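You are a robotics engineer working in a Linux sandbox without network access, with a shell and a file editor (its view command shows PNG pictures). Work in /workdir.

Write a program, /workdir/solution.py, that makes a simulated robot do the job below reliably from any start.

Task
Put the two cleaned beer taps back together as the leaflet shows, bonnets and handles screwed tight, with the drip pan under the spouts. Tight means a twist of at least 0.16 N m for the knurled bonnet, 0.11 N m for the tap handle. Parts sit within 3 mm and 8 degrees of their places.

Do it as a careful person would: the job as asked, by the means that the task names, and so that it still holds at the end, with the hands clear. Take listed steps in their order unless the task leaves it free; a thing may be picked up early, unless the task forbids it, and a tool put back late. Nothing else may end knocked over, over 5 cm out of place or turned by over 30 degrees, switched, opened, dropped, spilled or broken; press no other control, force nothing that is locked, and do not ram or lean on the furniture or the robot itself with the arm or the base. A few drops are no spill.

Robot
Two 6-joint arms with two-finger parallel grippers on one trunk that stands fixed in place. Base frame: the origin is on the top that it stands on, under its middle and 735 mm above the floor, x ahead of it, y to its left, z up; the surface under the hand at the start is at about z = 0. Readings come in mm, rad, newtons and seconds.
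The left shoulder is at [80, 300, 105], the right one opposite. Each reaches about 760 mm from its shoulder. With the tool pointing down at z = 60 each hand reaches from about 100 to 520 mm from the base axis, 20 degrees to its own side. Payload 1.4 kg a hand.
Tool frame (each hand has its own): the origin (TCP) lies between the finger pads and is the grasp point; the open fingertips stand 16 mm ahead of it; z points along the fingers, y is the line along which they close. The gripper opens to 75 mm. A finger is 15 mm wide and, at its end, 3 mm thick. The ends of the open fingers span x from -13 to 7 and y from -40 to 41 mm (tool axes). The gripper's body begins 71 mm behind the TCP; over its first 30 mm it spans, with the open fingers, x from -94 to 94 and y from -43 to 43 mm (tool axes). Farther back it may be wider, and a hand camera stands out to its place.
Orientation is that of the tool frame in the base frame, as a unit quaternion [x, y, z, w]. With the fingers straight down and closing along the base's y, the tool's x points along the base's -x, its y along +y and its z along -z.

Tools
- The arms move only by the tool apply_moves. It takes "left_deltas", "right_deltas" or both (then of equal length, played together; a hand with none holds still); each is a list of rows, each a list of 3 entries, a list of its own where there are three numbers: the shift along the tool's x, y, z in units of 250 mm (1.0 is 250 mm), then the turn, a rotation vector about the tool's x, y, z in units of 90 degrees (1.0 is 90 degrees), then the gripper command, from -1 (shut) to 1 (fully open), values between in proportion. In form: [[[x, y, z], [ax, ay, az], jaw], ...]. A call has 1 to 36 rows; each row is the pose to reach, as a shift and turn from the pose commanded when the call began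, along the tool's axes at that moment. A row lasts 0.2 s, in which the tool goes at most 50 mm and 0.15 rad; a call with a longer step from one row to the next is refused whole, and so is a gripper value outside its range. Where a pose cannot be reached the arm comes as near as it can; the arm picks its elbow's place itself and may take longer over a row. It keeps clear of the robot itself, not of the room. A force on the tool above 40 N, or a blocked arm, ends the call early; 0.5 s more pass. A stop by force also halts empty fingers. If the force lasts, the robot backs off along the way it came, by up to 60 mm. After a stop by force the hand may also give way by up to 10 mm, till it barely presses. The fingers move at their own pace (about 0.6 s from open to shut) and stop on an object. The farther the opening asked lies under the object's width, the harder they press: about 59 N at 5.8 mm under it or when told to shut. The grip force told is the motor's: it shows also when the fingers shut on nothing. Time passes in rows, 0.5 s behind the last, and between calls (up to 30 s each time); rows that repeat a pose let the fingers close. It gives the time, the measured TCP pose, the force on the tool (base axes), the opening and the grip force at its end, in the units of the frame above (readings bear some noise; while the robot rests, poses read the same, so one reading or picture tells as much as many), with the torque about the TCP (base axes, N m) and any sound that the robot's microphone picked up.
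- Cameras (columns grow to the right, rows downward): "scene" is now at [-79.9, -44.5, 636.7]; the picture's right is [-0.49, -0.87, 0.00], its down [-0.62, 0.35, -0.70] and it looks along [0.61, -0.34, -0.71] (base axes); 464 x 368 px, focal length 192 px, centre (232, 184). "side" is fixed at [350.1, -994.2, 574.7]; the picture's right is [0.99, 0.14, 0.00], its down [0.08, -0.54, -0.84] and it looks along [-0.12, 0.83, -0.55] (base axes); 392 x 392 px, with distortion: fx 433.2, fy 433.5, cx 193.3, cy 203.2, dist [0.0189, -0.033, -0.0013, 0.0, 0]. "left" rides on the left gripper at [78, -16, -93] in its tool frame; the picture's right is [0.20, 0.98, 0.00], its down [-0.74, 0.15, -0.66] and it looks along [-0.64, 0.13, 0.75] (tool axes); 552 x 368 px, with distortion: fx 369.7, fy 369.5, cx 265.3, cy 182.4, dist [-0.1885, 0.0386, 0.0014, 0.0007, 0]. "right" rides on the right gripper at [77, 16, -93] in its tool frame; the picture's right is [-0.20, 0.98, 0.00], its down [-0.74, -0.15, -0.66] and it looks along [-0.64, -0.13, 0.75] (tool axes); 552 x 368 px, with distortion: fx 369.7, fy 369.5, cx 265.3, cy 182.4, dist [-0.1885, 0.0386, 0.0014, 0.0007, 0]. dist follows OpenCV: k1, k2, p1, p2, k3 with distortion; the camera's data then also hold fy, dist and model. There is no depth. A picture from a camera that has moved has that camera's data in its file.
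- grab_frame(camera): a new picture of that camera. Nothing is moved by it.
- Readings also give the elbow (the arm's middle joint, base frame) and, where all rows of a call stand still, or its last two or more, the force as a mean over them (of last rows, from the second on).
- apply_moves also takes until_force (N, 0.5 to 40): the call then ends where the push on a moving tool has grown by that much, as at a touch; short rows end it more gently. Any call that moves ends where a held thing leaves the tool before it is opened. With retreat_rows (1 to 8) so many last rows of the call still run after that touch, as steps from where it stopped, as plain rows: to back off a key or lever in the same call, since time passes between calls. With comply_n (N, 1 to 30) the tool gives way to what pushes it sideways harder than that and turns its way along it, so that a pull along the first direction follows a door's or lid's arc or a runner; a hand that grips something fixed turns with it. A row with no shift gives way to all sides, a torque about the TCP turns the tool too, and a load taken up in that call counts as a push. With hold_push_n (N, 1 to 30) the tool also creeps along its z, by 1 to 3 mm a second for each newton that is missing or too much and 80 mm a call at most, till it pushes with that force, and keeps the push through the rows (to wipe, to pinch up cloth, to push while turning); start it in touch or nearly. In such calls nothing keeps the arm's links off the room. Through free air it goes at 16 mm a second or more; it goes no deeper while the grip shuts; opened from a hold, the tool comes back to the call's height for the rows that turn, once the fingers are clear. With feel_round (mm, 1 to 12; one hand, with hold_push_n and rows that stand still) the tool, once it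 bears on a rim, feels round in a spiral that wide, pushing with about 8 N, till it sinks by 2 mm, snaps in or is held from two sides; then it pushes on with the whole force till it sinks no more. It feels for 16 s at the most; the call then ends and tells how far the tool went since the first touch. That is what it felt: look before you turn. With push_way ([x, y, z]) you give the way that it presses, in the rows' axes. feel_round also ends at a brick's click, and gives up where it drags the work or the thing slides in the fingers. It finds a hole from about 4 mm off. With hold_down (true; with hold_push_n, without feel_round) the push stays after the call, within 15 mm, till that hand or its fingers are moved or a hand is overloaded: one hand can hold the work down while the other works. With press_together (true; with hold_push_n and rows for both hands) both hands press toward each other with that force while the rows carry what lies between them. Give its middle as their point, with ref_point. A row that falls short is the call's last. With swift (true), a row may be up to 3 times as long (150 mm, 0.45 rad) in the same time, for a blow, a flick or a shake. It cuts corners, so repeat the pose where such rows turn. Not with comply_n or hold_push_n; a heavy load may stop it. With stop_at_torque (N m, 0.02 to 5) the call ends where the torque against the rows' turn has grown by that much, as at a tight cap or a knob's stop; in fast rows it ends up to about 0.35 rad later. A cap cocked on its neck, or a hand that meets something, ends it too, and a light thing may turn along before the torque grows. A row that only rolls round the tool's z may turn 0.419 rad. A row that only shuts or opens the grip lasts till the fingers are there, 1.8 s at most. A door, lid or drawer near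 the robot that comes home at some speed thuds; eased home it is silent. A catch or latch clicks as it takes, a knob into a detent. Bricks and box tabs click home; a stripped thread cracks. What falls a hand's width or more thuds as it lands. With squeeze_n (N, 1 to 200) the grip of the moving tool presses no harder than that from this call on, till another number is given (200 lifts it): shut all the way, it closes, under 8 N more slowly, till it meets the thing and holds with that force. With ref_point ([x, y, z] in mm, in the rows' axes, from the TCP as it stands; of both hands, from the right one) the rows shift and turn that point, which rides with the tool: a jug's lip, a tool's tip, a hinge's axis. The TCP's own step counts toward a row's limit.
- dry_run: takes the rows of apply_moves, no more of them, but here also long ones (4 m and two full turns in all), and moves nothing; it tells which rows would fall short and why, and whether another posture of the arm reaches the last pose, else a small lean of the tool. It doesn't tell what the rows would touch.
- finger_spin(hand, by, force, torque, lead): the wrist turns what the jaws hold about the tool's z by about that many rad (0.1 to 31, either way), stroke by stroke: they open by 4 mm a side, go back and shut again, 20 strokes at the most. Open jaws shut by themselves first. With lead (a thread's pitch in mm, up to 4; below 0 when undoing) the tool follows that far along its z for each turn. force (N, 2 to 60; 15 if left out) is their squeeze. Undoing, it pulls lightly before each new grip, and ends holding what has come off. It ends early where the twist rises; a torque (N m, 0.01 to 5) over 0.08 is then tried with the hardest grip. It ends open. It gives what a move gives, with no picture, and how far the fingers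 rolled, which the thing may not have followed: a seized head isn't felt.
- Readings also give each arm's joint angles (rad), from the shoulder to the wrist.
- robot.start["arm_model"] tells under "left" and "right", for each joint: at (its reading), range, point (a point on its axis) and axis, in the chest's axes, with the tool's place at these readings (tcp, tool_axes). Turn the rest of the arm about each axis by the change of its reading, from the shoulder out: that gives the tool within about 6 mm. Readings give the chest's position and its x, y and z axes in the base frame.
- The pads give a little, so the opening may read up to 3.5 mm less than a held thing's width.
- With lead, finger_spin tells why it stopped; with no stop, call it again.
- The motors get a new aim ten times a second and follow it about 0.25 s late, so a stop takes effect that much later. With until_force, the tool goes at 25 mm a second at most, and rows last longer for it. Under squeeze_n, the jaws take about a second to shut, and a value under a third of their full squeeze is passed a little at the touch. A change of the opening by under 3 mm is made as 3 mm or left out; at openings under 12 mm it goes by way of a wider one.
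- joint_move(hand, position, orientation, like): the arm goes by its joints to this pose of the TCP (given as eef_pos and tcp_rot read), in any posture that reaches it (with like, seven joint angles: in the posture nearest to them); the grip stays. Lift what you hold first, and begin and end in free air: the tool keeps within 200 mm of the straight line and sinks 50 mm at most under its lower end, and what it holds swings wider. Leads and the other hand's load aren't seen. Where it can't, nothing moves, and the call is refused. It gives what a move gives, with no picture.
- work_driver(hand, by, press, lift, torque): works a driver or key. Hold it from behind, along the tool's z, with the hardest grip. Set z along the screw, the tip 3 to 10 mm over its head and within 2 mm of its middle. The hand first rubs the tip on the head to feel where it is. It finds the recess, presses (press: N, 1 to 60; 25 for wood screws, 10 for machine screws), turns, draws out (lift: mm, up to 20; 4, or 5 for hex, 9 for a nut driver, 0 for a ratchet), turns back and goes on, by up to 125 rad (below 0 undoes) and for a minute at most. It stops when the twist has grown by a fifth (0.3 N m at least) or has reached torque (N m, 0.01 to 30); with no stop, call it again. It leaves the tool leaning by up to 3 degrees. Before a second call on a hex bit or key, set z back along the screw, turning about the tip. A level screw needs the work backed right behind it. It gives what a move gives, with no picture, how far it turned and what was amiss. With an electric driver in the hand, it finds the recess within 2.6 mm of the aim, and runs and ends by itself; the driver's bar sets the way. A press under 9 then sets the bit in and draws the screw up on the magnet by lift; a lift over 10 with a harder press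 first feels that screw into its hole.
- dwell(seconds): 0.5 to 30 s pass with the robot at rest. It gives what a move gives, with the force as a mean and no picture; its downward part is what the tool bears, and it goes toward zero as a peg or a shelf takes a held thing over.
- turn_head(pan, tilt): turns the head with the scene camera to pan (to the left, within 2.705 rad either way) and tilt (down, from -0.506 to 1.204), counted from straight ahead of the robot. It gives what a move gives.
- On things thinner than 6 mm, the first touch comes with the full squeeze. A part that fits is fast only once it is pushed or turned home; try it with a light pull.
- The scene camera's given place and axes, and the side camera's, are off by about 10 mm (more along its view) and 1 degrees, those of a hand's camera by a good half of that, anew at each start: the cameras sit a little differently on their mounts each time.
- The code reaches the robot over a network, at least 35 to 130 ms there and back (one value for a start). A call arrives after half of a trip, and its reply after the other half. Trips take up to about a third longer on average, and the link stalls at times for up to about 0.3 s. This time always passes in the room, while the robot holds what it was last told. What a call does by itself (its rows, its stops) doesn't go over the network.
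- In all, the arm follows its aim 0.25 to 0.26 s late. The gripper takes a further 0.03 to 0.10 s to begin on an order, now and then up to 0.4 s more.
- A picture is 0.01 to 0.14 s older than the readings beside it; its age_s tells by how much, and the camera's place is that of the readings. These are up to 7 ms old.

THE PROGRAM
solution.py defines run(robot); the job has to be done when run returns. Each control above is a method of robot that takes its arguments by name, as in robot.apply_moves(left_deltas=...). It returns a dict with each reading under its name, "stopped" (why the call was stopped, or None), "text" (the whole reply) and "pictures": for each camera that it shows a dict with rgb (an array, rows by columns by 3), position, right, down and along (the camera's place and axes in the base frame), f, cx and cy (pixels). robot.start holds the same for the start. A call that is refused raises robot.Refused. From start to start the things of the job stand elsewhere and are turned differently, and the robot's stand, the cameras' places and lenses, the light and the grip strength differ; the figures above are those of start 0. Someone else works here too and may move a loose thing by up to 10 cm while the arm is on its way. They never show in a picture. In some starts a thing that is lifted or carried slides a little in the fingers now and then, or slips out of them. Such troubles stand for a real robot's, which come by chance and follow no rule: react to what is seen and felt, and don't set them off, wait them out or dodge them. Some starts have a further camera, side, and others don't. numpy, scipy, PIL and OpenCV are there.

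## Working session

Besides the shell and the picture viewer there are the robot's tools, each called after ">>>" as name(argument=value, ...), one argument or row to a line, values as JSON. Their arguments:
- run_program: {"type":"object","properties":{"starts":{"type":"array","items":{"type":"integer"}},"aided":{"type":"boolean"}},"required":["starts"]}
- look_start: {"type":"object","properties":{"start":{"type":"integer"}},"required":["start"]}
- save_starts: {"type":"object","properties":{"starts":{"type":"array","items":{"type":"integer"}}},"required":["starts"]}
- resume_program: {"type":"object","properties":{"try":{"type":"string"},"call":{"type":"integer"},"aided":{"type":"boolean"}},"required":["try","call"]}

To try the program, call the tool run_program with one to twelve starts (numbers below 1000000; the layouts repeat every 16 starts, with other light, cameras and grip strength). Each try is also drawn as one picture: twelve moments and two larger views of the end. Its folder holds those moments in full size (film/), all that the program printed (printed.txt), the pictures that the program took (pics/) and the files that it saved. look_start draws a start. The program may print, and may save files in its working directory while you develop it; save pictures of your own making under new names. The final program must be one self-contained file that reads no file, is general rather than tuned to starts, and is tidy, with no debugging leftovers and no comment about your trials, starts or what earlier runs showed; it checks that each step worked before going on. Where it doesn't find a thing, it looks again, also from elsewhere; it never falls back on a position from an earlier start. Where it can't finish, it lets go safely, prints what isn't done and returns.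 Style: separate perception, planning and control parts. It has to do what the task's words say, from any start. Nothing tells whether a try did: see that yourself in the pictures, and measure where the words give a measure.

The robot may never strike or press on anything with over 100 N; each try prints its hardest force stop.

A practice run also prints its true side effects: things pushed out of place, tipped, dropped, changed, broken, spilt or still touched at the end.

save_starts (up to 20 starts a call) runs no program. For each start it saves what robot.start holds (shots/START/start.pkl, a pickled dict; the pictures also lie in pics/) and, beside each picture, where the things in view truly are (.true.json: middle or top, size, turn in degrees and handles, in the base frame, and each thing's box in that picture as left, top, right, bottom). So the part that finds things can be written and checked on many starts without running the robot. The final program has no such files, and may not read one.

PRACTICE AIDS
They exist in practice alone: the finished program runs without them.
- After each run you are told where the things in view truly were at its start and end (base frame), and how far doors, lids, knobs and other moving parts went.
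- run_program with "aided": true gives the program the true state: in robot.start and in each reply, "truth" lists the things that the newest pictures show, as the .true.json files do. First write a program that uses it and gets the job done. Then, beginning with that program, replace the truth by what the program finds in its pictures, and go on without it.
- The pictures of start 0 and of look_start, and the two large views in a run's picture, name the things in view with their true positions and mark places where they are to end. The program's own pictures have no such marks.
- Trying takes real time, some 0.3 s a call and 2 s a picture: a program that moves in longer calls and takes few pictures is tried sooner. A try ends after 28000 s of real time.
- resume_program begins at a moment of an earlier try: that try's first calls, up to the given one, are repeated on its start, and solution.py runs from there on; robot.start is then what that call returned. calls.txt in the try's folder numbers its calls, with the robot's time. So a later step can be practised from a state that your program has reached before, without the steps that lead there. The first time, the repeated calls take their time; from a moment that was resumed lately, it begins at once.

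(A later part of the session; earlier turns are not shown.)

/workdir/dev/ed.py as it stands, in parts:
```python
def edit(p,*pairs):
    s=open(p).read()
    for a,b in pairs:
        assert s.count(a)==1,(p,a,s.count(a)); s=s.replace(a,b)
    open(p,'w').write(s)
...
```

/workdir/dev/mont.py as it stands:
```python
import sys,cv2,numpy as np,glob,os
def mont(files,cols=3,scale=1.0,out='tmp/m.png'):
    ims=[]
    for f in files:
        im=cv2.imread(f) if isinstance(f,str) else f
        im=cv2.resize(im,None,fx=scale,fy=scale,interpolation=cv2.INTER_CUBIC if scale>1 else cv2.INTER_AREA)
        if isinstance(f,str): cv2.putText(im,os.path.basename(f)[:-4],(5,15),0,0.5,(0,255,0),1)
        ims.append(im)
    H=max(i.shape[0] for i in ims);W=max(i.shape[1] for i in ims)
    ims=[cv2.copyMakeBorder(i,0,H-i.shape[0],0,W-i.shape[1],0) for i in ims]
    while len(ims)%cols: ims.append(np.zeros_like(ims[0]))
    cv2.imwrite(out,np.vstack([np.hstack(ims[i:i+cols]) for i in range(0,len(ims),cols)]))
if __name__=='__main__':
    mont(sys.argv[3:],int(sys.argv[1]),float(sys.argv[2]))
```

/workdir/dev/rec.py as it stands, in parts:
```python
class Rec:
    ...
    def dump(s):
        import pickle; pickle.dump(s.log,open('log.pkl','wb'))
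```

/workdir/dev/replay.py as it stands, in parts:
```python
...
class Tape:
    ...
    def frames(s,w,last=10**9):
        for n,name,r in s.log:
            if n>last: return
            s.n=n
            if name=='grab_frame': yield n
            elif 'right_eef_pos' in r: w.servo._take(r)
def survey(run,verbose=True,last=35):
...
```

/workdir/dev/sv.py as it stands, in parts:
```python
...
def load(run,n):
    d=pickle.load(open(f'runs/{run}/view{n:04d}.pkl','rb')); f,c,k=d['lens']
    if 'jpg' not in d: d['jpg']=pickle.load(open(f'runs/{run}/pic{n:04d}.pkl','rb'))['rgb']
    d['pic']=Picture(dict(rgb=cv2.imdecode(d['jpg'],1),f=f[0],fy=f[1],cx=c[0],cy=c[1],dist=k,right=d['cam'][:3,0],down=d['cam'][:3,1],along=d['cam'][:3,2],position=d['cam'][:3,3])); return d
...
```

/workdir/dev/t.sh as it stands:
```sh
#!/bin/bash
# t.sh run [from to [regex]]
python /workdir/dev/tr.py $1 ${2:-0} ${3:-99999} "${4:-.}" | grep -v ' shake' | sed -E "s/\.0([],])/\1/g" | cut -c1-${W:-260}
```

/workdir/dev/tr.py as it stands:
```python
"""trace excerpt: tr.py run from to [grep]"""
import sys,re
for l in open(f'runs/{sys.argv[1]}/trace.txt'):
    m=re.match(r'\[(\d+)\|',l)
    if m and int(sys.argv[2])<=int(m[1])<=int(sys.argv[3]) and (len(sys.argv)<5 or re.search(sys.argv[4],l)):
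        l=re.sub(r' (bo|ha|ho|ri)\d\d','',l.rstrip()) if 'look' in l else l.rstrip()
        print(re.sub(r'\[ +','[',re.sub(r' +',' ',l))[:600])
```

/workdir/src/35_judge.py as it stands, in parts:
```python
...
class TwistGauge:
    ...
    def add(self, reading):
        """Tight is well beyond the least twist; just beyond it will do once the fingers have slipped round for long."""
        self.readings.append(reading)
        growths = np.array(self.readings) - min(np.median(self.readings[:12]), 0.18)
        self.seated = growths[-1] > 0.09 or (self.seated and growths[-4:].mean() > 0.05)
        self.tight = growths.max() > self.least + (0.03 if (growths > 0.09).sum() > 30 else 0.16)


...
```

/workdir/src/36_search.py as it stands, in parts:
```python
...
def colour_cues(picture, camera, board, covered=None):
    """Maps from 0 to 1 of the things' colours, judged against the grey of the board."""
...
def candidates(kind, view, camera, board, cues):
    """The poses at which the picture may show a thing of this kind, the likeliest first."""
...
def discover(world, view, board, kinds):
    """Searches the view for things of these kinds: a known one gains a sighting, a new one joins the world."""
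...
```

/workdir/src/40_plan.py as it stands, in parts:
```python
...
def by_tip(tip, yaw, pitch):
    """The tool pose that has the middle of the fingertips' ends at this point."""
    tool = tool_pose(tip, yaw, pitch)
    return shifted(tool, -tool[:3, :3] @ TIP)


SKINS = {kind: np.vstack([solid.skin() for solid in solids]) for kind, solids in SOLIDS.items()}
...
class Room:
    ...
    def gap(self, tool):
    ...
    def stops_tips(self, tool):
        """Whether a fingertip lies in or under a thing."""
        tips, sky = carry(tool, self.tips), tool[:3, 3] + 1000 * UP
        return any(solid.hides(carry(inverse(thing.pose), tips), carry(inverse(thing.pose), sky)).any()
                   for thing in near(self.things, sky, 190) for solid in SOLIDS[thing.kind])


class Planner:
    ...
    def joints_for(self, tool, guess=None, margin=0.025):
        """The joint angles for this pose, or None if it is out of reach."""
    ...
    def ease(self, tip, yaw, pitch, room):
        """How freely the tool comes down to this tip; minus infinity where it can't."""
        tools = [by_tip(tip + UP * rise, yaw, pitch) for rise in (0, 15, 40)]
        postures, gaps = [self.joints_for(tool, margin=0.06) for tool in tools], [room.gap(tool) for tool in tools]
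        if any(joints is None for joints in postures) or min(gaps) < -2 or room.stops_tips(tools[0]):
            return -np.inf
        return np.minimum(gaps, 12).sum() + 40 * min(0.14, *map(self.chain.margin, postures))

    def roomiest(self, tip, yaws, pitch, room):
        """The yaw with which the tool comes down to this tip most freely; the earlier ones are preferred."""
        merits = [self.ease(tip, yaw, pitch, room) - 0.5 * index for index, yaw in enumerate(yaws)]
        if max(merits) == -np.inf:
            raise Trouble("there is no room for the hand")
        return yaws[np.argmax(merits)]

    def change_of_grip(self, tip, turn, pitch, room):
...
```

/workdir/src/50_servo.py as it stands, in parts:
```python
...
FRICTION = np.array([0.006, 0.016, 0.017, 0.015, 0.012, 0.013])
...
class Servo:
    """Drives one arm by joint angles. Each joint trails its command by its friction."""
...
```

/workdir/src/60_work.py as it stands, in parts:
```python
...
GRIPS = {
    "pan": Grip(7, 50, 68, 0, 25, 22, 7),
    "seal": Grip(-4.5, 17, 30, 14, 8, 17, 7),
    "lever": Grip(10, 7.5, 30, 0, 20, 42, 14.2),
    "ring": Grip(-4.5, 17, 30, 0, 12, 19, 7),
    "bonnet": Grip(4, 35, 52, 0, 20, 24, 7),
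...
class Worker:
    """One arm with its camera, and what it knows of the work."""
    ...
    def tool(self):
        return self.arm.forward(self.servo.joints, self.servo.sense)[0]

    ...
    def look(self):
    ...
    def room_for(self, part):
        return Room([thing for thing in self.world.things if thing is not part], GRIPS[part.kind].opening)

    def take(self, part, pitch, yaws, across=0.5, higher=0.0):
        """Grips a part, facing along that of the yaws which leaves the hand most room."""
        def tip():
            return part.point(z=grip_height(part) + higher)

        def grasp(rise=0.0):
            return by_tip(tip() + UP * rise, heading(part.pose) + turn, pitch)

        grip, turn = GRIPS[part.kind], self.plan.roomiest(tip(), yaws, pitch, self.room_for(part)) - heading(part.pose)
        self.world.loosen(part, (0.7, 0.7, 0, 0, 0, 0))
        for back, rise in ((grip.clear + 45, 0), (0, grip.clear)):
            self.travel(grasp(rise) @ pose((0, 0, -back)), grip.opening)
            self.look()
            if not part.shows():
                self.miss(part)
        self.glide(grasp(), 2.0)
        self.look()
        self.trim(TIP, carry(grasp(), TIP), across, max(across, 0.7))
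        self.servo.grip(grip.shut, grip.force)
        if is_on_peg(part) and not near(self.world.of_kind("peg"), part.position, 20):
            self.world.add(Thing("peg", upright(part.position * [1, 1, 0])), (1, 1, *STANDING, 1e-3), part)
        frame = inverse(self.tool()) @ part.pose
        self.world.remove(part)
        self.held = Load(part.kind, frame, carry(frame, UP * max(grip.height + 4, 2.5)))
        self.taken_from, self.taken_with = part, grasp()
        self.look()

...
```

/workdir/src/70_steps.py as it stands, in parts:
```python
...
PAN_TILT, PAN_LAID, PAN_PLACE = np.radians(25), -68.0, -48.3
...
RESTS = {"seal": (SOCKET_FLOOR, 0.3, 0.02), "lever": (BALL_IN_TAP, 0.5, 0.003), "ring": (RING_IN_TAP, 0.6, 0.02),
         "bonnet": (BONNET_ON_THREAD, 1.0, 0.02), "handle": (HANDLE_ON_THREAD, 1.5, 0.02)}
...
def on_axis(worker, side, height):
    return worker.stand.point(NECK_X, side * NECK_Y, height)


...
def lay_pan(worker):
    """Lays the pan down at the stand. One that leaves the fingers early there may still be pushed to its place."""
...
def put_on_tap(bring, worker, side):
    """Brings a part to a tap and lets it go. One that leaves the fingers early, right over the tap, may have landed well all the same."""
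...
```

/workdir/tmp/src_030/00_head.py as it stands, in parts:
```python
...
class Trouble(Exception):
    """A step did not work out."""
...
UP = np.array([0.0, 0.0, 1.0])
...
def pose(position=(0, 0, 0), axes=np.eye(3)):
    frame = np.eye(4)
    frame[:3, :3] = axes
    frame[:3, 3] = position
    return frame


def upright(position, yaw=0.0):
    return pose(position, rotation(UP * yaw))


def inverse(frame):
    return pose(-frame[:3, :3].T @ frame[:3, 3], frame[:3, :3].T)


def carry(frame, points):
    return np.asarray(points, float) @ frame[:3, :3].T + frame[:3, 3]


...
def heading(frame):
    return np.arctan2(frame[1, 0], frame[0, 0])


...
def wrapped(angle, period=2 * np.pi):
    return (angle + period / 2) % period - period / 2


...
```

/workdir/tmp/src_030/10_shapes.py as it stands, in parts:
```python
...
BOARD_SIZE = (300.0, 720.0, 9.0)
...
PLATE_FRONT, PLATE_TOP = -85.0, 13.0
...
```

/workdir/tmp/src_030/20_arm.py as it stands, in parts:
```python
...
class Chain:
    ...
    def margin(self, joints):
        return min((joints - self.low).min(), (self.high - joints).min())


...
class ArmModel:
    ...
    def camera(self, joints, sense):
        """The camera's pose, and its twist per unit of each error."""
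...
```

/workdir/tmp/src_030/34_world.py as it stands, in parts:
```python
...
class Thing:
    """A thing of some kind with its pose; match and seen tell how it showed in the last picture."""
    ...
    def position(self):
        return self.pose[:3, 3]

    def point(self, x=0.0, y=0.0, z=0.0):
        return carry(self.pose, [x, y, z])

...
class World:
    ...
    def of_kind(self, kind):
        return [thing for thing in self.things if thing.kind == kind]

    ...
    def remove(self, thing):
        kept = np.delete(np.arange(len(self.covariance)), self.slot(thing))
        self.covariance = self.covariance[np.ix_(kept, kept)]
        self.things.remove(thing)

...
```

```bash
cd /workdir && export PYTHONPATH=$PYTHONPATH:dev && W=220 dev/t.sh 034_start67 30 70; ls runs/034_start67 | head -50; cat runs/034_start67/printed.txt | tail -20; cat dev/harness.py
```

```text
[31|50] look [231.2 -431.2 163.6] corr [0.9 -0.3 -0.4 -2.4 2.8 -1.9] st74 se81
[33|54] look [258.3 -378.8 165.6] corr [-0.6 0.5 -0. 2.8 1.7 1.8] st74 se80
[35|56] look [274.5 -321.4 164.1] corr [0.6 -0.3 0.1 -0.6 -2.1 -0.6] st72
[35|56] SURVEY [('stand', [370, -258, 0], 0), ('bonnet', [351, -499, 0], 7), ('handle', [430, -57, 0], 6), ('holder', [345, -418, 0], 6), ('holder', [345, -97, 0], 6), ('lever', [345, -418, 19], np.int64(8)), ('lever', [
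[35|56] CHECKPOINT pan call 35
[37|60] look [339.4 -569.3 88.9] corr [-0.6 -1. -1.2 5.1 -1.9 -4. ] pa81
[39|62] look [339. -566.6 46.5] corr [0.7 0.9 0.1 1.2 -3. 4.2] pa30
[39|62] TROUBLE the pan is not where it should be <- lay_pan bring_pan take_pan take miss
[40|64] grip (75,) 74.7 0.2
[41|66] slide err [0.1 -0.2 1.4 -3. -2.3 1.9] F [-4.7 2.9 -3.7]
[43|70] look [298. -526.6 137.8] corr [-0.4 -0.5 0. -0.5 0.7 -0.6]
[43|70] TROUBLE there is no room for the hand <- lay_pan bring_pan take_pan take roomiest
[44|72] grip (75,) 74.7 0.1
[45|74] slide err [-0. -0.1 -0.4 -0.1 -0.2 0.3] F [-6.6 6.1 -5.8]
[45|74] TROUBLE there is no room for the hand <- lay_pan bring_pan take_pan take roomiest
[46|75] grip (75,) 74.7 0.1
[47|77] slide err [-1. 0.9 1.9 -3.7 -2.4 -1.3] F [0.2 -0.1 -3.5]
[47|77] TROUBLE there is no room for the hand <- lay_pan bring_pan take_pan take roomiest
[48|78] grip (75,) 74.7 0.0
[49|81] slide err [-0.6 0.7 1.7 -4.8 -5.1 -1.9] F [0.4 0.3 -3.6]
[49|81] TROUBLE there is no room for the hand <- lay_pan bring_pan take_pan take roomiest
[50|82] grip (75,) 74.7 0.1
[51|84] slide err [-0.8 0.8 1.6 -2.9 -3. 1.6] F [-0.5 0.2 -4.7]
calls.txt
ck_pan.pkl
film
film.png
log.pkl
pic0003.pkl
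pic0005.pkl
pic0007.pkl
pic0009.pkl
pic0011.pkl
pic0013.pkl
pic0015.pkl
pic0017.pkl
pic0019.pkl
pic0021.pkl
pic0023.pkl
pic0025.pkl
pic0027.pkl
pic0029.pkl
pic0031.pkl
pic0033.pkl
pic0035.pkl
pic0037.pkl
pic0039.pkl
pic0043.pkl
pics
printed.txt
solution.py
start.pkl
trace.txt
view0009.pkl
view0011.pkl
view0013.pkl
view0015.pkl
view0017.pkl
view0019.pkl
view0021.pkl
view0023.pkl
view0025.pkl
view0027.pkl
view0029.pkl
view0031.pkl
view0033.pkl
view0035.pkl
view0037.pkl
view0039.pkl
view0043.pkl
Stopped because there is no room for the hand. Not done: drip pan, seal of the right tap, seal of the left tap, lever of the right tap, lever of the left tap, ring of the right tap, ring of the left tap, bonnet of the right tap, bonnet of the left tap, handle of the right tap, handle of the left tap.
real 188 cpu 28 calls 52
# ---- dev harness
import pickle,time,sys,traceback
np.set_printoptions(precision=1,suppress=True,linewidth=200)
class Rec:
    def __init__(s,robot):
        s._r=robot; s.start=robot.start; s.Refused=robot.Refused; s.n=0; s.log=[]; s.clock=0; s.truth=None
    def __getattr__(s,n):
        if n.startswith('_'): raise AttributeError(n)
        f=getattr(s._r,n)
        def g(**kw):
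            s.n+=1; r=f(**kw); s.clock=r.get('clock',s.clock); s.truth=r.get('truth',s.truth)
            if n not in ('grab_frame','dry_run'):
                if r['stopped'] or any(not l.startswith(('left_','right','chest','head','clock')) for l in r['text'].strip().split('\n')): say('!!',n,[l for l in r['text'].split('\n') if not l.startswith(('left_','right','chest','head','clock'))])
            if n=='grab_frame':
                d=dict(r['pictures'][kw['camera']]); d['rgb']=cv2.imencode('.png',np.asarray(d['rgb']))[1]; pickle.dump(d,open(f'pic{s.n:04d}.pkl','wb'))
            s.log.append((s.n,n,{k:v for k,v in r.items() if k!='pictures' and not k.startswith('left')}))
            return r
        return g
    def __getstate__(s): return dict(n=s.n)
REC=None; TRACE=open('trace.txt','w'); NV=[0]
def say(*a):
    print(f'[{REC.n}|{REC.clock:.0f}]',*a,file=TRACE,flush=True)
def save_view(w,view,tag=''):
    pic=view.picture; cam=w.world.camera(view); NV[0]+=1
    d=dict(joints=view.joints,sense=view.sense,lens=(pic.focal,pic.centre,pic.distortion),cam=cam,mount=w.arm.mount,tool=w.arm.forward(view.joints,view.sense)[0],opening=w.servo.opening,
           things=[(t.kind,t.pose) for t in w.world.things],held=getattr(w,'held',None) and (w.held.kind,w.held.pose),n=REC.n,tag=tag)
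    pickle.dump(d,open(f'view{REC.n:04d}.pkl','wb'))
_look=Worker.look
def look(w,*a,**k):
    before=w.tool(); v=_look(w,*a,**k); e=twist_between(before,w.tool())*[1,1,1,1e3,1e3,1e3]
    h=getattr(w,'held',None)
    say('look',w.tool()[:3,3],'corr',e,' '.join(f'{t.kind[:2]}{t.match*100:.0f}' for t in w.world.things if t.seen>=10 and (t.kind not in('holder',) and (t.match<.6 or t.kind=='stand' or np.linalg.norm((t.position-w.tool()[:3,3])[:2])<60))),*(['held',h.position,np.degrees(h.pose[:3,2]),round(h.match,2),h.seen] if h else []))
    save_view(w,v); return v
Worker.look=look
def checkpoint(w,name):
    pickle.dump(w.__dict__ and dump_state(w),open(f'ck_{name}.pkl','wb')); say('CHECKPOINT',name,'call',REC.n)
def dump_state(o,memo=None):
    memo={} if memo is None else memo
    if id(o) in memo: return memo[id(o)]
    if isinstance(o,Rec): return ('@robot',)
    if type(o).__name__ in globals() and isinstance(globals()[type(o).__name__],type) and hasattr(o,'__dict__') and type(o).__module__==Rec.__module__:
        r=memo[id(o)]={'@class':type(o).__name__}; r.update({k:dump_state(v,memo) for k,v in o.__dict__.items()}); return r
    if isinstance(o,list): return [dump_state(v,memo) for v in o]
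    if isinstance(o,dict): return {k:dump_state(v,memo) for k,v in o.items() if k!='pictures'}
    return o
def load_state(o,memo=None):
    memo={} if memo is None else memo
    if id(o) in memo: return memo[id(o)]
    if isinstance(o,tuple) and len(o)==1 and o[0]=='@robot': return REC
    if isinstance(o,dict) and '@class' in o:
        r=memo[id(o)]=object.__new__(globals()[o['@class']]); r.__dict__.update({k:load_state(v,memo) for k,v in o.items() if k!='@class'}); return r
    if isinstance(o,list): return [load_state(v,memo) for v in o]
    if isinstance(o,dict): return {k:load_state(v,memo) for k,v in o.items()}
    return o
def restore(run,name):
    return load_state(pickle.load(open(f'/workdir/runs/{run}/ck_{name}.pkl','rb')))
def sync(w): w.servo._take(REC.start); w.servo.rest()
def st(w,tag,*names):
    S=w.servo; say(tag,'lag',(S.command-S.joints)*1e3,'F',S.reading('ft_force'),'T',np.round(S.reading('torque'),2).tolist(),'tip',carry(inverse(w.stand.pose)@w.tool(),TIP),'yaw',round(np.degrees(wrapped(heading(w.tool())+np.pi)),1),tru(*names))
real_run=run
def main(robot): real_run(robot)
def run(robot):
    global REC
    REC=Rec(robot); t0=time.time(); pickle.dump(dict(robot.start),open('start.pkl','wb'))
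    try: main(REC)
    except Exception: say(traceback.format_exc()); print(traceback.format_exc()[-900:])
    finally: pickle.dump(REC.log,open('log.pkl','wb')); print('real',round(time.time()-t0),'cpu',round(time.process_time()),'calls',REC.n)
def _wrap(cls,name,after):
    f=getattr(cls,name)
    def g(s,*a,**k):
        n=REC.n; r=f(s,*a,**k); after(s,REC.n-n,*a,**k); return r
    setattr(cls,name,g)
_wrap(Worker,'trim',lambda w,n,point,goal,*a,**k: say('trim',n,np.round(goal-carry(w.tool(),point),2).tolist()))
_wrap(Worker,'glide',lambda w,n,tool,*a,**k: say('glide err',twist_between(w.tool(),tool)*[1,1,1,1e3,1e3,1e3],'F',w.servo.reading('ft_force')))
_wrap(Worker,'dip',lambda w,n,point,depth,*a,**k: say('dip',depth,'at',carry(inverse(w.stand.pose)@w.tool(),point),'F',w.servo.reading('ft_force')))
_wrap(Servo,'grip',lambda s,n,*a,**k: say('grip',a,s.opening,s.reading('finger_force')))
_wrap(Servo,'shake_to',lambda s,n,target,chosen=1.0,*a,**k: say('  shake',np.round((target-s.joints)*1e3,1)*chosen,'sag',s.sag*1e3))
_wrap(Worker,'slide',lambda w,n,tool,*a,**k: say('slide err',twist_between(w.tool(),tool)*[1,1,1,1e3,1e3,1e3],'F',w.servo.reading('ft_force')))
def rel(w,t): f=inverse(w.stand.pose)@t.pose; return t.kind,f[:3,3],np.degrees([heading(f),f[0,2],f[1,2]]),round(t.match,2)
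def by_y(w,kind,high=False): return sorted([t for t in w.world.of_kind(kind) if (t.position[2]>100)==high],key=lambda t:t.position[1])
def tru(*names):
    return [(t['name'].split()[-1],t['centre'],t['yaw'],t['tilt'],t['foot_top_z']) for t in REC.truth or [] if t['name'].split()[-1] in names and (t['centre'][2]>100 or 'pan' in t['name'])]

def _tinit(s,m): Exception.__init__(s,m); say('TROUBLE',m,' <- '+' '.join(f.name for f in traceback.extract_stack()[-6:-1]))
Trouble.__init__=_tinit
_carry_out=carry_out
def carry_out(w,key,put,finish):
    name=key if isinstance(key,str) else f'{key[0]}{key[1]}'
    checkpoint(w,name)
    def fin(w): checkpoint(w,name+'f'); finish(w)
    _carry_out(w,key,put,finish and fin); k=key if isinstance(key,str) else key[0]
    say('DONE',name,*rel(w,w.fitted[key]),tru(k))
def go_on(w,first,last=None):
    names=[t[1] if isinstance(t[1],str) else f'{t[1][0]}{t[1][1]}' for t in leaflet()]
    try:
        for t in leaflet()[names.index(first):None if last is None else names.index(last)+1]: carry_out(w,*t[1:])
    except Trouble as e: print('stopped',e)
    if last is None: withdraw(w)
    else: checkpoint(w,'end')
_wrap(Worker,'swing',lambda w,n,start,pivot,angle,*a,**k: say('swing',round(angle,2),'T',round(w.servo.reading('torque')[2],2),'off',pivot-carry(w.tool(),TIP)))
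_wrap(Worker,'survey',lambda w,n: say('SURVEY',[(t.kind,t.position.round().astype(int).tolist(),t.sightings) for t in w.world.things]))
_wrap(Worker,'let_go',lambda w,n,*a,**k: say('let go',tru(w.taken_from.kind)))
_inspect=inspect
def inspect(kind,w,side):
    _inspect(kind,w,side); part=w.fitted[kind,side]; say('inspect True',*rel(w,part),part.seen,tru(part.kind))
_sis=seal_in_socket
def seal_in_socket(*a):
    r=_sis(*a); say('seal state',r,tru('seal')); return r
_pos=pan_at_stand
def pan_at_stand(*a):
    r=_pos(*a); say('pan fit',r.pose[:3,3],round(r.score,2),tru('pan')); return r
_shove=shove
def shove(w,axes,start,end):
    say('shove',start,end,*rel(w,w.fitted['pan']),tru('pan')); _shove(w,axes,start,end)
```

```bash
cd /workdir && export PYTHONPATH=$PYTHONPATH:dev && cat > tmp/p67.py <<'E'
from replay import *
import S
w,out=survey('034_start67',False,35)
t=w.servo.robot
pan=w.world.of_kind('pan')[0]; print('pan',pan.position,np.degrees(heading(pan.pose)))
for n in t.frames(w,43):
    if n<=35: continue
    v=w.look(); print(n,[(x.kind,round(x.match,2)) for x in w.world.things if x.seen>=10])
    if n==39: w.world.remove(pan)
    if n==43:
        cam=w.world.camera(v); cues=colour_cues(v.picture,cam,w.board,v.covered)
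        print('cand',[(f[:3,3],np.degrees(heading(f))) for f in candidates('pan',v,cam,w.board,cues)])
        discover(w.world,v,w.board,['pan'])
pan=w.world.of_kind('pan')[0]; print('pan',pan.position,np.degrees(heading(pan.pose)),pan.match,pan.seen)
bearing=w.plan.bearing(pan.position)
along = wrapped(heading(pan.pose) - bearing - 0.4, np.pi) + 0.4
yaws = bearing + np.array([along, along - np.copysign(np.pi, along)])
print(np.degrees(bearing),np.degrees(yaws))
room=w.room_for(pan)
for yaw in yaws:
  for pitch in (0,0.1,0.2):
    tools=[by_tip(pan.point(z=7)+UP*r,yaw,pitch) for r in (0,15,40)]
    print(np.degrees(yaw),pitch,[None if (j:=w.plan.joints_for(x,margin=0.0)) is None else round(w.plan.chain.margin(j),3) for x in tools],[round(room.gap(x),1) for x in tools],room.stops_tips(tools[0]))
print(w.board, BOARD_SIZE)
E
python tmp/p67.py; cat src/00_head.py src/20_arm.py
```

```text
pan [ 340.15 -569.61    0.  ] -0.054477123837927084
37 [('bonnet', np.float64(0.81)), ('holder', np.float64(0.82)), ('pan', np.float64(0.8)), ('handle', np.float64(0.82))]
39 [('bonnet', np.float64(0.82)), ('pan', np.float64(0.35)), ('handle', np.float64(0.83))]
43 [('bonnet', np.float64(0.81)), ('handle', np.float64(0.83))]
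cand [(array([ 407.47, -577.36,    0.  ]), np.float64(-2.0))]
pan [ 407.92 -578.47   -0.01] -0.17955166182369098 0.7735166428709845 47
-38.699757964604025 [  -0.18 -180.18]
-0.17955166182369262 0 [np.float64(0.217), np.float64(0.152), np.float64(0.026)] [np.float64(7.0), np.float64(22.0), 30.0] False
-0.17955166182369262 0.1 [np.float64(0.376), np.float64(0.318), np.float64(0.213)] [np.float64(6.3), np.float64(21.3), 30.0] False
-0.17955166182369262 0.2 [np.float64(0.52), np.float64(0.465), np.float64(0.367)] [np.float64(5.6), np.float64(20.6), 30.0] False
-180.1795516618237 0 [None, None, None] [np.float64(7.0), np.float64(22.0), 30.0] False
-180.1795516618237 0.1 [None, None, None] [np.float64(6.3), np.float64(21.3), 30.0] False
-180.1795516618237 0.2 [None, None, None] [np.float64(5.6), np.float64(20.6), 30.0] False
[[   1.     -0.02    0.    368.  ]
 [   0.02    1.      0.   -264.  ]
 [   0.      0.      1.      0.  ]
 [   0.      0.      0.      1.  ]] (300.0, 720.0, 9.0)
"""Reassembles two beer taps with one arm, guided by its hand camera.

Lengths are in mm and angles in rad unless a name says otherwise. Poses are 4x4 matrices.
The work frame is the base frame levelled and raised so that the top of the board is z = 0.

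Parts of this file: geometry, shapes, arm model, perception, planning, control, the job.
"""
from collections import namedtuple
from functools import partial
from itertools import product

import cv2
import numpy as np
from scipy.spatial import ConvexHull
from scipy.spatial.transform import Rotation


class Trouble(Exception):
    """A step did not work out."""


# ======================================================================================
# Geometry
# ======================================================================================

UP = np.array([0.0, 0.0, 1.0])


def rotation(vector):
    return cv2.Rodrigues(np.array(vector, float))[0]


def rotation_vector(matrix):
    axis = np.array([matrix[2, 1] - matrix[1, 2], matrix[0, 2] - matrix[2, 0], matrix[1, 0] - matrix[0, 1]])
    sine = np.linalg.norm(axis) / 2
    if sine < 1e-9:
        return axis / 2
    return axis / (2 * sine) * np.arctan2(sine, (np.trace(matrix) - 1) / 2)


def pose(position=(0, 0, 0), axes=np.eye(3)):
    frame = np.eye(4)
    frame[:3, :3] = axes
    frame[:3, 3] = position
    return frame


def upright(position, yaw=0.0):
    return pose(position, rotation(UP * yaw))


def inverse(frame):
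    return pose(-frame[:3, :3].T @ frame[:3, 3], frame[:3, :3].T)


def carry(frame, points):
    return np.asarray(points, float) @ frame[:3, :3].T + frame[:3, 3]


def nudged(frame, twist):
    """The frame shifted by twist[:3] and turned about its own origin by twist[3:], in the parent's axes."""
    return pose(frame[:3, 3] + twist[:3], rotation(twist[3:]) @ frame[:3, :3])


def shifted(frame, shift):
    return pose(frame[:3, 3] + shift, frame[:3, :3])


def turned(frame, pivot, turn):
    matrix = rotation(turn)
    return pose(pivot + matrix @ (frame[:3, 3] - pivot), matrix @ frame[:3, :3])


def twist_between(start, end):
    return np.r_[end[:3, 3] - start[:3, 3], rotation_vector(end[:3, :3] @ start[:3, :3].T)]


def heading(frame):
    return np.arctan2(frame[1, 0], frame[0, 0])


def lean(frame):
    return np.arccos(np.clip(frame[2, 2], -1, 1))


def wrapped(angle, period=2 * np.pi):
    return (angle + period / 2) % period - period / 2


def cross(a, b):
    return np.stack([a[..., 1] * b[..., 2] - a[..., 2] * b[..., 1],
                     a[..., 2] * b[..., 0] - a[..., 0] * b[..., 2],
                     a[..., 0] * b[..., 1] - a[..., 1] * b[..., 0]], -1)


def unit(vectors):
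    return vectors / np.maximum(np.linalg.norm(vectors, axis=-1, keepdims=True), 1e-12)


def level(yaw):
    return np.array([np.cos(yaw), np.sin(yaw), 0.0])


def grid(xs, ys, z=0.0):
    return np.stack(np.meshgrid(xs, ys, [z], indexing="ij"), -1).reshape(-1, 3).astype(float)


def circle(radius, z, count=12):
    angles = np.arange(count) * 2 * np.pi / count
    return np.c_[radius * np.cos(angles), radius * np.sin(angles), np.full(count, z)]


# ======================================================================================
# Arm model
# ======================================================================================

JOINTS = [0, 1, 3, 4, 5, 6]
ELBOW_LIMIT = 2.85


class Chain:
    """The nominal kinematics of one arm, in the base frame."""

    def __init__(self, start, hand):
        model = start["arm_model"][hand]
        self.rest = np.array(model["at"])[JOINTS]
        self.low, self.high = np.array(model["range"])[JOINTS].T
        self.high[2] = min(self.high[2], ELBOW_LIMIT)
        chest = np.array(start["chest position"])
        self.pivots = np.array(model["point"])[JOINTS] + chest
        self.axes = unit(np.array(model["axis"])[JOINTS])
        self.tool = pose(np.array(model["tcp"]) + chest, Rotation.from_matrix(np.array(model["tool_axes"]).T).as_matrix())

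    def forward(self, joints):
        """The tool's pose, and a point on each joint's axis with that axis."""
        turn, shift = np.eye(3), np.zeros(3)
        pivots, axes = np.empty((6, 3)), np.empty((6, 3))
        for i in range(6):
            pivots[i], axes[i] = turn @ self.pivots[i] + shift, turn @ self.axes[i]
            turn = turn @ rotation(self.axes[i] * (joints[i] - self.rest[i]))
            shift = pivots[i] - turn @ self.pivots[i]
        return pose(shift, turn) @ self.tool, pivots, axes

    def solve(self, goal, guess, forward=None):
        """The joint angles that put the tool at the goal, or None. Joint limits are not checked."""
        joints = np.array(guess, float)
        for _ in range(40):
            tool, pivots, axes = (forward or self.forward)(joints)
            error = twist_between(tool, goal)
            if np.abs(error[:3]).max() < 0.01 and np.abs(error[3:]).max() < 5e-5:
                return joints
            step = np.linalg.lstsq(joint_twists(pivots, axes, tool[:3, 3]), error, rcond=1e-6)[0]
            joints += step * min(1.0, 0.4 / np.abs(step).max())
        return None

    def margin(self, joints):
        return min((joints - self.low).min(), (self.high - joints).min())


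def joint_twists(pivots, axes, point):
    """How a frame at this point shifts and turns per rad of each joint."""
    return np.vstack([cross(axes, point - pivots).T, axes.T])


class ArmModel:
    """Where the tool and its camera truly are in the work frame, given the joint readings.

    The errors of the nominal chain are a vector of parameters that perception estimates.
    """

    SPREADS = {
        "offset": [0.004, 0.03, 0.03, 0.03, 0.03, 0.04],
        "gain": [0.008] * 6,
        "sag": [0.002, 0.004, 0.002],
        "play": [0.0015] + [0.001] * 5,
        "stretch": [1.5, 1.5],
        "base": [8.0, 0.012, 0.015],
        "mount": [1.5, 1.5, 1.5, 0.006, 0.006, 0.006],
        "drift": [0.0012] * 6,
    }
    USUAL_POSTURE = np.array([0.0, 0.2, 1.7, 1.2, 1.57, 0.0])

    def __init__(self, chain, mount):
        self.chain, self.mount = chain, mount
        self.spread = np.concatenate(list(self.SPREADS.values()))
        ends = np.cumsum([len(spread) for spread in self.SPREADS.values()])
        self.slot = {name: slice(end - len(spread), end) for (name, spread), end in zip(self.SPREADS.items(), ends)}
        self.errors = np.zeros(ends[-1])
        self.errors[self.slot["base"]][0] = -BOARD_SIZE[2] - 2
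        self.errors[self.slot["play"]] = [-0.002] + [-0.0005] * 5

    def _loads(self, joints):
        """The gravity torque on the shoulder, the elbow and the wrist, roughly in N m."""
        tool, pivots, axes = self.chain.forward(joints)
        spots = np.array([(pivots[1] + pivots[2]) / 2, (pivots[2] + pivots[3]) / 2, pivots[3], pivots[4], carry(tool, [0, 0, -110])])
        weights = np.array([1.0, 1.0, 0.45, 0.4, 0.8]) * 9.81e-3
        return np.array([weights[first:] @ (cross(spots[first:] - pivots[joint], -UP) @ axes[joint])
                         for joint, first in ((1, 0), (2, 1), (3, 3))])

    def forward(self, joints, sense=0.0):
        """Like Chain.forward. The sense is the way that each joint last moved, from -1 to 1."""
        error = {name: self.errors[slot] for name, slot in self.slot.items()}
        true = joints + error["offset"] + error["drift"] + error["play"] * sense + error["gain"] * (joints - self.USUAL_POSTURE)
        true[1:4] += error["sag"] * self._loads(joints)
        tool, pivots, axes = self.chain.forward(true)
        tool = shifted(tool, error["stretch"] @ unit(np.diff(pivots[1:4], axis=0)))
        tool = tool @ nudged(self.mount, error["mount"]) @ inverse(self.mount)
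        foot = self.chain.pivots[0]
        base = shifted(turned(np.eye(4), foot, [error["base"][1], error["base"][2], 0]), UP * error["base"][0])
        return base @ tool, carry(base, pivots), axes @ base[:3, :3].T

    def camera(self, joints, sense):
        """The camera's pose, and its twist per unit of each error."""
        tool, pivots, axes = self.forward(joints, sense)
        camera = tool @ self.mount
        twists = joint_twists(pivots, axes, camera[:3, 3])
        base = joint_twists(self.chain.pivots[[0, 0]], np.eye(3)[:2], camera[:3, 3])
        columns = {
            "offset": twists,
            "gain": twists * (joints - self.USUAL_POSTURE),
            "sag": twists[:, 1:4] * self._loads(joints),
            "play": twists * sense,
            "stretch": np.vstack([unit(np.diff(pivots[1:4], axis=0)).T, np.zeros((3, 2))]),
            "base": np.c_[np.r_[UP, 0, 0, 0], base],
            "mount": np.kron(np.eye(2), tool[:3, :3]),
            "drift": twists,
        }
        return camera, np.hstack([columns[name] for name in self.SPREADS])
```

```bash
cd /workdir && export PYTHONPATH=$PYTHONPATH:dev && cp -r src tmp/src_034 && python - <<'E'
from ed import edit
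edit('src/40_plan.py',('''    def roomiest(self, tip, yaws, pitch, room):
        """The yaw with which the tool comes down to this tip most freely; the earlier ones are preferred."""
        merits = [self.ease(tip, yaw, pitch, room) - 0.5 * index for index, yaw in enumerate(yaws)]
        if max(merits) == -np.inf:
            raise Trouble("there is no room for the hand")
        return yaws[np.argmax(merits)]
''','''    def roomiest(self, tip, yaws, wish, room):
        """The yaw and the pitch with which the tool comes down to this tip most freely.

        The earlier yaws are preferred, and the pitch exceeds the wish only where it must.
        """
        for pitch in wish + np.radians(np.arange(0, 21, 4)):
            merits = [self.ease(tip, yaw, pitch, room) - 0.5 * index for index, yaw in enumerate(yaws)]
            if max(merits) > -np.inf:
                return yaws[np.argmax(merits)], pitch
        raise Trouble("there is no room for the hand")
'''))
edit('src/60_work.py',('''        grip, turn = GRIPS[part.kind], self.plan.roomiest(tip(), yaws, pitch, self.room_for(part)) - heading(part.pose)
''','''        yaw, pitch = self.plan.roomiest(tip(), yaws, pitch, self.room_for(part))
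        grip, turn = GRIPS[part.kind], yaw - heading(part.pose)
'''))
E
cat dev/fake.py; cat dev/S.py; cat src/50_servo.py
```

```text
"""kinematic dry run of solution.py's main from a checkpoint (no pictures)"""
import sys,pickle,os,numpy as np
os.makedirs('/workdir/tmp/fake',exist_ok=True); os.chdir('/workdir/tmp/fake'); sys.path.insert(0,'/workdir')
import solution as M
from scipy.spatial.transform import Rotation
class Fake:
    Refused=Exception
    def __init__(s): s.start={}; s.t=0
    def apply_moves(s,right_deltas,**k):
        S=W.servo; T0=S.chain.forward(S.command)[0]; last=T0; q=S.command
        for r in right_deltas:
            T=T0@M.pose(np.array(r[0])*250,M.rotation(np.array(r[1])*np.pi/2)); d=M.twist_between(last,T); assert np.linalg.norm(d[:3])<50 and np.linalg.norm(d[3:])<.15,d; last=T
        q=S.chain.solve(T,q); q=np.clip(S.joints,q-M.FRICTION,q+M.FRICTION) if np.abs(q-S.joints).max()>.03 else q; T=S.chain.forward(q)[0]; s.t+=.2*len(right_deltas)+.5; o=(r[2]+1)*37.5
        return {'text':'','stopped':None,'clock':s.t,'right_eef_pos':T[:3,3],'right_tcp_rot':Rotation.from_matrix(T[:3,:3]).as_quat(),'right_joint angles':np.insert(q,2,0),'right_opening':o if o>1 else 17,'right_finger_force':0,'right_ft_force':np.zeros(3),'right_torque':np.zeros(3)}
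M.REC=M.Rec(Fake()); W=M.restore(sys.argv[1],sys.argv[2]); W.riders=getattr(W,'riders',[]); W.held=getattr(W,'held',None); W.servo.chain.high[2]=M.ELBOW_LIMIT
M.Worker.look=lambda w,*a:None; M.tongue_scores=lambda v,m,l,y:np.cos(2*(y-TY.pop(0))); TY=[1.57]*3+[0]*99
w=W; exec(sys.argv[3],dict(vars(M),w=W)); print('ok',M.REC.n,M.REC.clock)
"""dev: loads src/*.py into this namespace"""
import glob as _g,pickle,sys,time,json,os
for _f in sorted(_g.glob('/workdir/src/*.py')): exec(compile(open(_f).read(),_f,'exec'))
from mont import mont
np.set_printoptions(precision=2,suppress=True,linewidth=200)
def overlay(pic,pixels,s=2,flip=False,cols=None,gamma=1.0):
    im=cv2.resize((255*(pic.rgb[:,:,::-1]/255)**gamma).astype('u1'),None,fx=s,fy=s,interpolation=cv2.INTER_CUBIC)
    for i,v in enumerate(pixels): cv2.circle(im,tuple(((v+.5)*s*4-2).astype(int).tolist()),3,(0,255,0) if cols is None else cols[i],-1,cv2.LINE_AA,2)
    return im[::-1,::-1].copy() if flip else im
# ======================================================================================
# Control: the arm
# ======================================================================================

FRICTION = np.array([0.006, 0.016, 0.017, 0.015, 0.012, 0.013])
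SHAKE_SIGNS = np.array([1, 1, -1, 1, -1, 1])
MOST_ROWS = 36


class Servo:
    """Drives one arm by joint angles. Each joint trails its command by its friction."""

    def __init__(self, robot, hand, chain):
        self.robot, self.hand, self.chain = robot, hand, chain
        self.command, self.joints, self.sense = chain.rest.copy(), chain.rest.copy(), np.zeros(6)
        self.reply, self.jaw, self.squeeze = robot.start, FULL_OPENING, 200
        self.sag = np.zeros(6)

    def reading(self, name):
        return np.array(self.reply[f"{self.hand}_{name}"])

    @property
    def opening(self):
        return float(self.reading("opening"))

    def told_tool(self):
        return pose(self.reading("eef_pos"), Rotation.from_quat(self.reading("tcp_rot")).as_matrix())

    def _take(self, reply):
        self.reply = reply
        told = self.reading("joint angles")[JOINTS]
        joints = self.chain.solve(self.told_tool(), told)
        joints = told if joints is None or np.abs(joints - told).max() > 0.01 else joints
        self.sense = np.clip(self.sense + (joints - self.joints) / 0.003, -1, 1)
        self.joints = joints

    def _divided(self, commands):
        """The commands, with more put between those that lie farther apart than a row may go."""
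        rows, last = [], self.command
        for command in commands:
            step = twist_between(self.chain.forward(last)[0], self.chain.forward(command)[0])
            count = 1 + int(max(np.linalg.norm(step[:3]) / 45, np.linalg.norm(step[3:]) / 0.145))
            rows += [last + (command - last) * (i + 1) / count for i in range(count)]
            last = command
        return rows

    def play(self, commands, jaw=None):
        """Sends joint commands, one a row, and an opening for the fingers."""
        commands = np.clip(commands + self.sag, self.chain.low + 0.002, self.chain.high - 0.002)
        self.jaw = self.jaw if jaw is None else float(np.clip(jaw, 0, FULL_OPENING))
        while len(commands):
            commands, back, rows = self._divided(commands), inverse(self.chain.forward(self.command)[0]), []
            for command in commands[:MOST_ROWS]:
                step = back @ self.chain.forward(command)[0]
                rows.append([(step[:3, 3] / 250).tolist(), (rotation_vector(step[:3, :3]) / (np.pi / 2)).tolist(), 2 * self.jaw / FULL_OPENING - 1])
            self._take(self.robot.apply_moves(**{f"{self.hand}_deltas": rows}, squeeze_n=self.squeeze))
            self.command, commands, reason = command, commands[MOST_ROWS:], self.reply["stopped"]
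            if reason or "out of reach" in self.reply["text"]:
                self.rest()
            if reason:
                raise Trouble(f"the arm {reason}")

    def rest(self):
        """Commands the arm to stay where it is, which makes the commanded pose known again after a stop."""
        self.command = np.clip(self.joints, self.chain.low + 0.002, self.chain.high - 0.002)
        tool = self.chain.forward(self.command)[0]
        self._take(self.robot.joint_move(hand=self.hand, position=tool[:3, 3].tolist(), orientation=Rotation.from_matrix(tool[:3, :3]).as_quat().tolist(),
                                         like=self.reading("joint angles").tolist()))

    def leading(self, path):
        """The commands that draw the joints along a path against their friction."""
        commands, expected = [], self.joints.copy()
        for joints in path:
            way = joints - expected
            moving = np.abs(way) > 0.001
            commands.append(joints + FRICTION * np.sign(way) * moving)
            expected = np.where(moving, joints, expected)
        return np.array(commands)

    def stepped(self, waypoints, pace):
        """A path through the waypoints in rows of at most this pace in mm, and a turn to match."""
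        path, last = [], self.joints
        for joints in waypoints:
            step = twist_between(self.chain.forward(last)[0], self.chain.forward(joints)[0])
            turn = max(np.linalg.norm(step[3:]), np.abs(joints - last).max())
            count = int(max(np.linalg.norm(step[:3]) / pace, turn / min(0.07, pace / 250))) + 1
            path += [last + (joints - last) * (i + 1) / count for i in range(count)]
            last = joints

    def follow(self, waypoints, pace=20.0, jaw=None):
        self.play(self.leading(self.stepped(waypoints, pace)), jaw)

    def shake_to(self, target, chosen=1.0, strongest=1.6, rows=12):
        """Rocks the chosen joints about the target with a dying swing, so that friction leaves them near it.

        What they still lack is taken for sag and made up for from then on, so the hand has to be in free air.
        """
        swings = np.linspace(strongest, 0.8, rows) * (-1) ** (np.arange(rows) // 2)
        self.play(np.vstack([target + np.outer(swings, FRICTION * SHAKE_SIGNS * chosen), target]))
        self.sense = self.sense * (1 - chosen)
        error = (target - self.joints) * chosen
        self.sag = np.clip(self.sag + error - np.clip(error, -0.002, 0.002), -0.03, 0.03)
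        return np.abs(error).max()

    def shake_along(self, path, chosen=1.0, strength=1.1):
        """Follows a path while rocking the chosen joints just enough to keep them from sticking."""
        swings = strength * (-1) ** (np.arange(len(path)) // 2)
        self.play(np.vstack([path + np.outer(swings, FRICTION * SHAKE_SIGNS * chosen), path[-1]]))
        self.sense = self.sense * (1 - chosen)

    def grip(self, opening, force=200):
        self.squeeze = force
        self.play(np.tile(self.command - self.sag, (2, 1)), opening)

    def picture(self, camera):
        return Picture(self.robot.grab_frame(camera=camera)["pictures"][camera])
```

```bash
cd /workdir && export PYTHONPATH=$PYTHONPATH:dev && cat > dev/sweep.py <<'E'
"""kinematic sweep over moved parts: python dev/sweep.py RUN kind[,kind] step"""
from replay import *
import S,copy
run=sys.argv[1]; cache=f'tmp/w_{run}.pkl'
if os.path.exists(cache): w0=pickle.load(open(cache,'rb'))
else:
    w0,_=survey(run,False,35); w0.servo.robot=None; w0.servo.reply={k:v for k,v in w0.servo.reply.items() if k!='pictures'}; pickle.dump(w0,open(cache,'wb'))
def play(s,commands,jaw=None):
    if jaw is not None: s.jaw=jaw
    s.reply['right_opening']=s.jaw if s.jaw>15 else WIDTH[0]
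    s.joints=s.command=np.clip(np.array(commands)[-1],s.chain.low,s.chain.high)
Servo.play=play; Servo.rest=lambda s:None; S.FRICTION[:]=0; WIDTH=[0]
def look(w):
    for t in w.world.things: t.seen,t.match=50,.9
    class V: picture=mount=fingers=None
    return V
Worker.look=look; S.shows_red=lambda *a:True; S.turn_of_tongue=lambda s:wrapped(heading(W.tool())-heading(W.tool()@W.held.pose),np.pi)
R={'pan':0,'seal':9,'ring':9,'lever':14,'holder':14,'bonnet':18,'handle':14}
step=int(sys.argv[3])
for kind in sys.argv[2].split(','):
  for side in ((0,) if kind=='pan' else (-1,1)):
   for dyaw in ((0,.5,-.5) if kind=='pan' else (0,)):
    print(kind,side,dyaw); notes={}
    for dx in range(100,-101,-step):
        row=''
        for dy in range(100,-101,-step):
            if np.hypot(dx,dy)>101: row+=' '; continue
            W=w=copy.deepcopy(w0); order=['pan','seal','lever','ring','bonnet','handle']
            part=sorted(w.world.of_kind(kind),key=lambda t:t.position[1])[int(side>0)]
            for k in order[:order.index(kind)+1]:
                for s in (-1,1):
                    if k==kind and s>=side or (k=='pan' and (s>0 or kind=='pan')): continue
                    t=sorted([t for t in w.world.of_kind(k) if t not in w.fitted.values()],key=lambda t:t.position[1])[0]
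                    if k in('seal','ring'): w.world.add(Thing('peg',upright(t.position*[1,1,0])),[1]*6)
                    t.pose=w.stand.pose@upright((PAN_PLACE,0,PLATE_TOP),np.pi/2) if k=='pan' else upright(on_axis(w,s,RESTS[k][0])); w.fitted[k if k=='pan' else (k,s)]=t
            group=[t for t in w.world.things if np.linalg.norm((t.position-part.position)[:2])<5]
            for t in group: t.pose=upright(t.position+[dx,dy,0],heading(t.pose)+dyaw)
            mine=np.vstack([carry(t.pose,SKINS[t.kind]) for t in group]); loc=carry(inverse(w.board),mine)
            if (np.abs(loc[:,:2])>np.array(BOARD_SIZE[:2])/2+8).any(): row+='~'; continue
            rest=np.vstack([carry(t.pose,SKINS[t.kind]) for t in w.world.things if t not in group])
            from scipy.spatial import cKDTree
            if cKDTree(rest[:,:2]).query(mine[:,:2])[0].min()<6: row+='#'; continue
            WIDTH[0]=GRIPS[kind].width
            try:
                if kind=='pan': lay_pan(w)
                else: put_on_tap(getattr(S,'bring_'+kind),w,side)
                row+='.'
            except Trouble as e:
                import traceback
                key=str(e)+' '+' '.join(f.name for f in traceback.extract_tb(e.__traceback__)[1:]); notes.setdefault(key,chr(65+len(notes))); row+=notes[key]
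        print(f'{dx:5d}',' '.join(row),flush=True)
    for k,v in notes.items(): print(v,k)
E
(timeout 550 python dev/sweep.py 034_start67 pan 20 > tmp/sw_pan.txt 2>&1 &) ; timeout 550 python dev/sweep.py 034_start67 handle,bonnet 25 > tmp/sw_hb.txt 2>&1; cat tmp/sw_pan.txt tmp/sw_hb.txt
```

```text
pan 0 0
  100           .          
   80     # # . . . ~ ~    
   60   # # # . . . ~ ~ ~  
   40   # # # . . . ~ ~ ~  
   20   # # # A . . ~ ~ ~  
    0 # # # # A . . ~ ~ ~ ~
  -20   # # # . . . ~ ~ ~  
  -40   # # # . . . ~ ~ ~  
  -60   ~ ~ ~ ~ ~ ~ ~ ~ ~  
  -80     ~ ~ ~ ~ ~ ~ ~    
 -100           ~          
A there is no room for the hand lay_pan bring_pan take_pan take roomiest
pan 0 0.5
  100           .          
   80     # . . . ~ ~ ~    
   60   # # . . . ~ ~ ~ ~  
   40   # # # . . ~ ~ ~ ~  
   20   # # # A . ~ ~ ~ ~  
    0 # # # # # . ~ ~ ~ ~ ~
  -20   # # # # # ~ ~ ~ ~  
  -40   # # # # # ~ ~ ~ ~  
  -60   ~ ~ ~ ~ ~ ~ ~ ~ ~  
  -80     ~ ~ ~ ~ ~ ~ ~    
 -100           ~          
A there is no room for the hand lay_pan bring_pan take_pan take roomiest
pan 0 -0.5
  100           .          
   80     # # # # ~ ~ ~    
   60   # # # # # ~ ~ ~ ~  
   40   # # # # . ~ ~ ~ ~  
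   20   # # # # . ~ ~ ~ ~  
    0 # # # # A . ~ ~ ~ ~ ~
  -20   # # # # . ~ ~ ~ ~  
  -40   # # # . . ~ ~ ~ ~  
  -60   ~ ~ ~ ~ ~ ~ ~ ~ ~  
  -80     ~ ~ ~ ~ ~ ~ ~    
 -100           ~          
A there is no room for the hand lay_pan bring_pan take_pan take roomiest
handle -1 0
  100         ~        
   75     . . . . .    
   50   . . . . . . .  
   25   . . . . . . .  
    0 # . . . . . . . .
  -25   . . . . . . .  
  -50   . . . . . . .  
  -75     # # . . .    
 -100         .        
handle 1 0
  100         ~        
   75     . . . . .    
   50   . . . . . . .  
   25   . . . . . . .  
    0 . . . . . . . . #
```

```bash
cd /workdir && export PYTHONPATH=$PYTHONPATH:dev && (timeout 570 python dev/sweep.py 034_start67 bonnet 25 > tmp/sw_b.txt 2>&1 &) ; timeout 570 python dev/sweep.py 034_start67 seal 33 > tmp/sw_s.txt 2>&1; cat tmp/sw_b.txt tmp/sw_s.txt
```

```text
bonnet -1 0
  100         .        
   75     # # . . .    
   50   . # # . . . .  
   25   # . . . . . .  
seal -1 0
  100       #      
   67   # . # . #  
   34   # . . . .  
    1 # # . . . # .
  -32   . . . . .  
  -65   ~ ~ ~ ~ ~  
  -98       ~      
seal 1 0
  100       #      
   67   # . # . #  
   34   . . . . #  
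    1 . # . . . . .
  -32   . . . . .  
  -65   ~ ~ ~ ~ ~  
  -98       ~      
```

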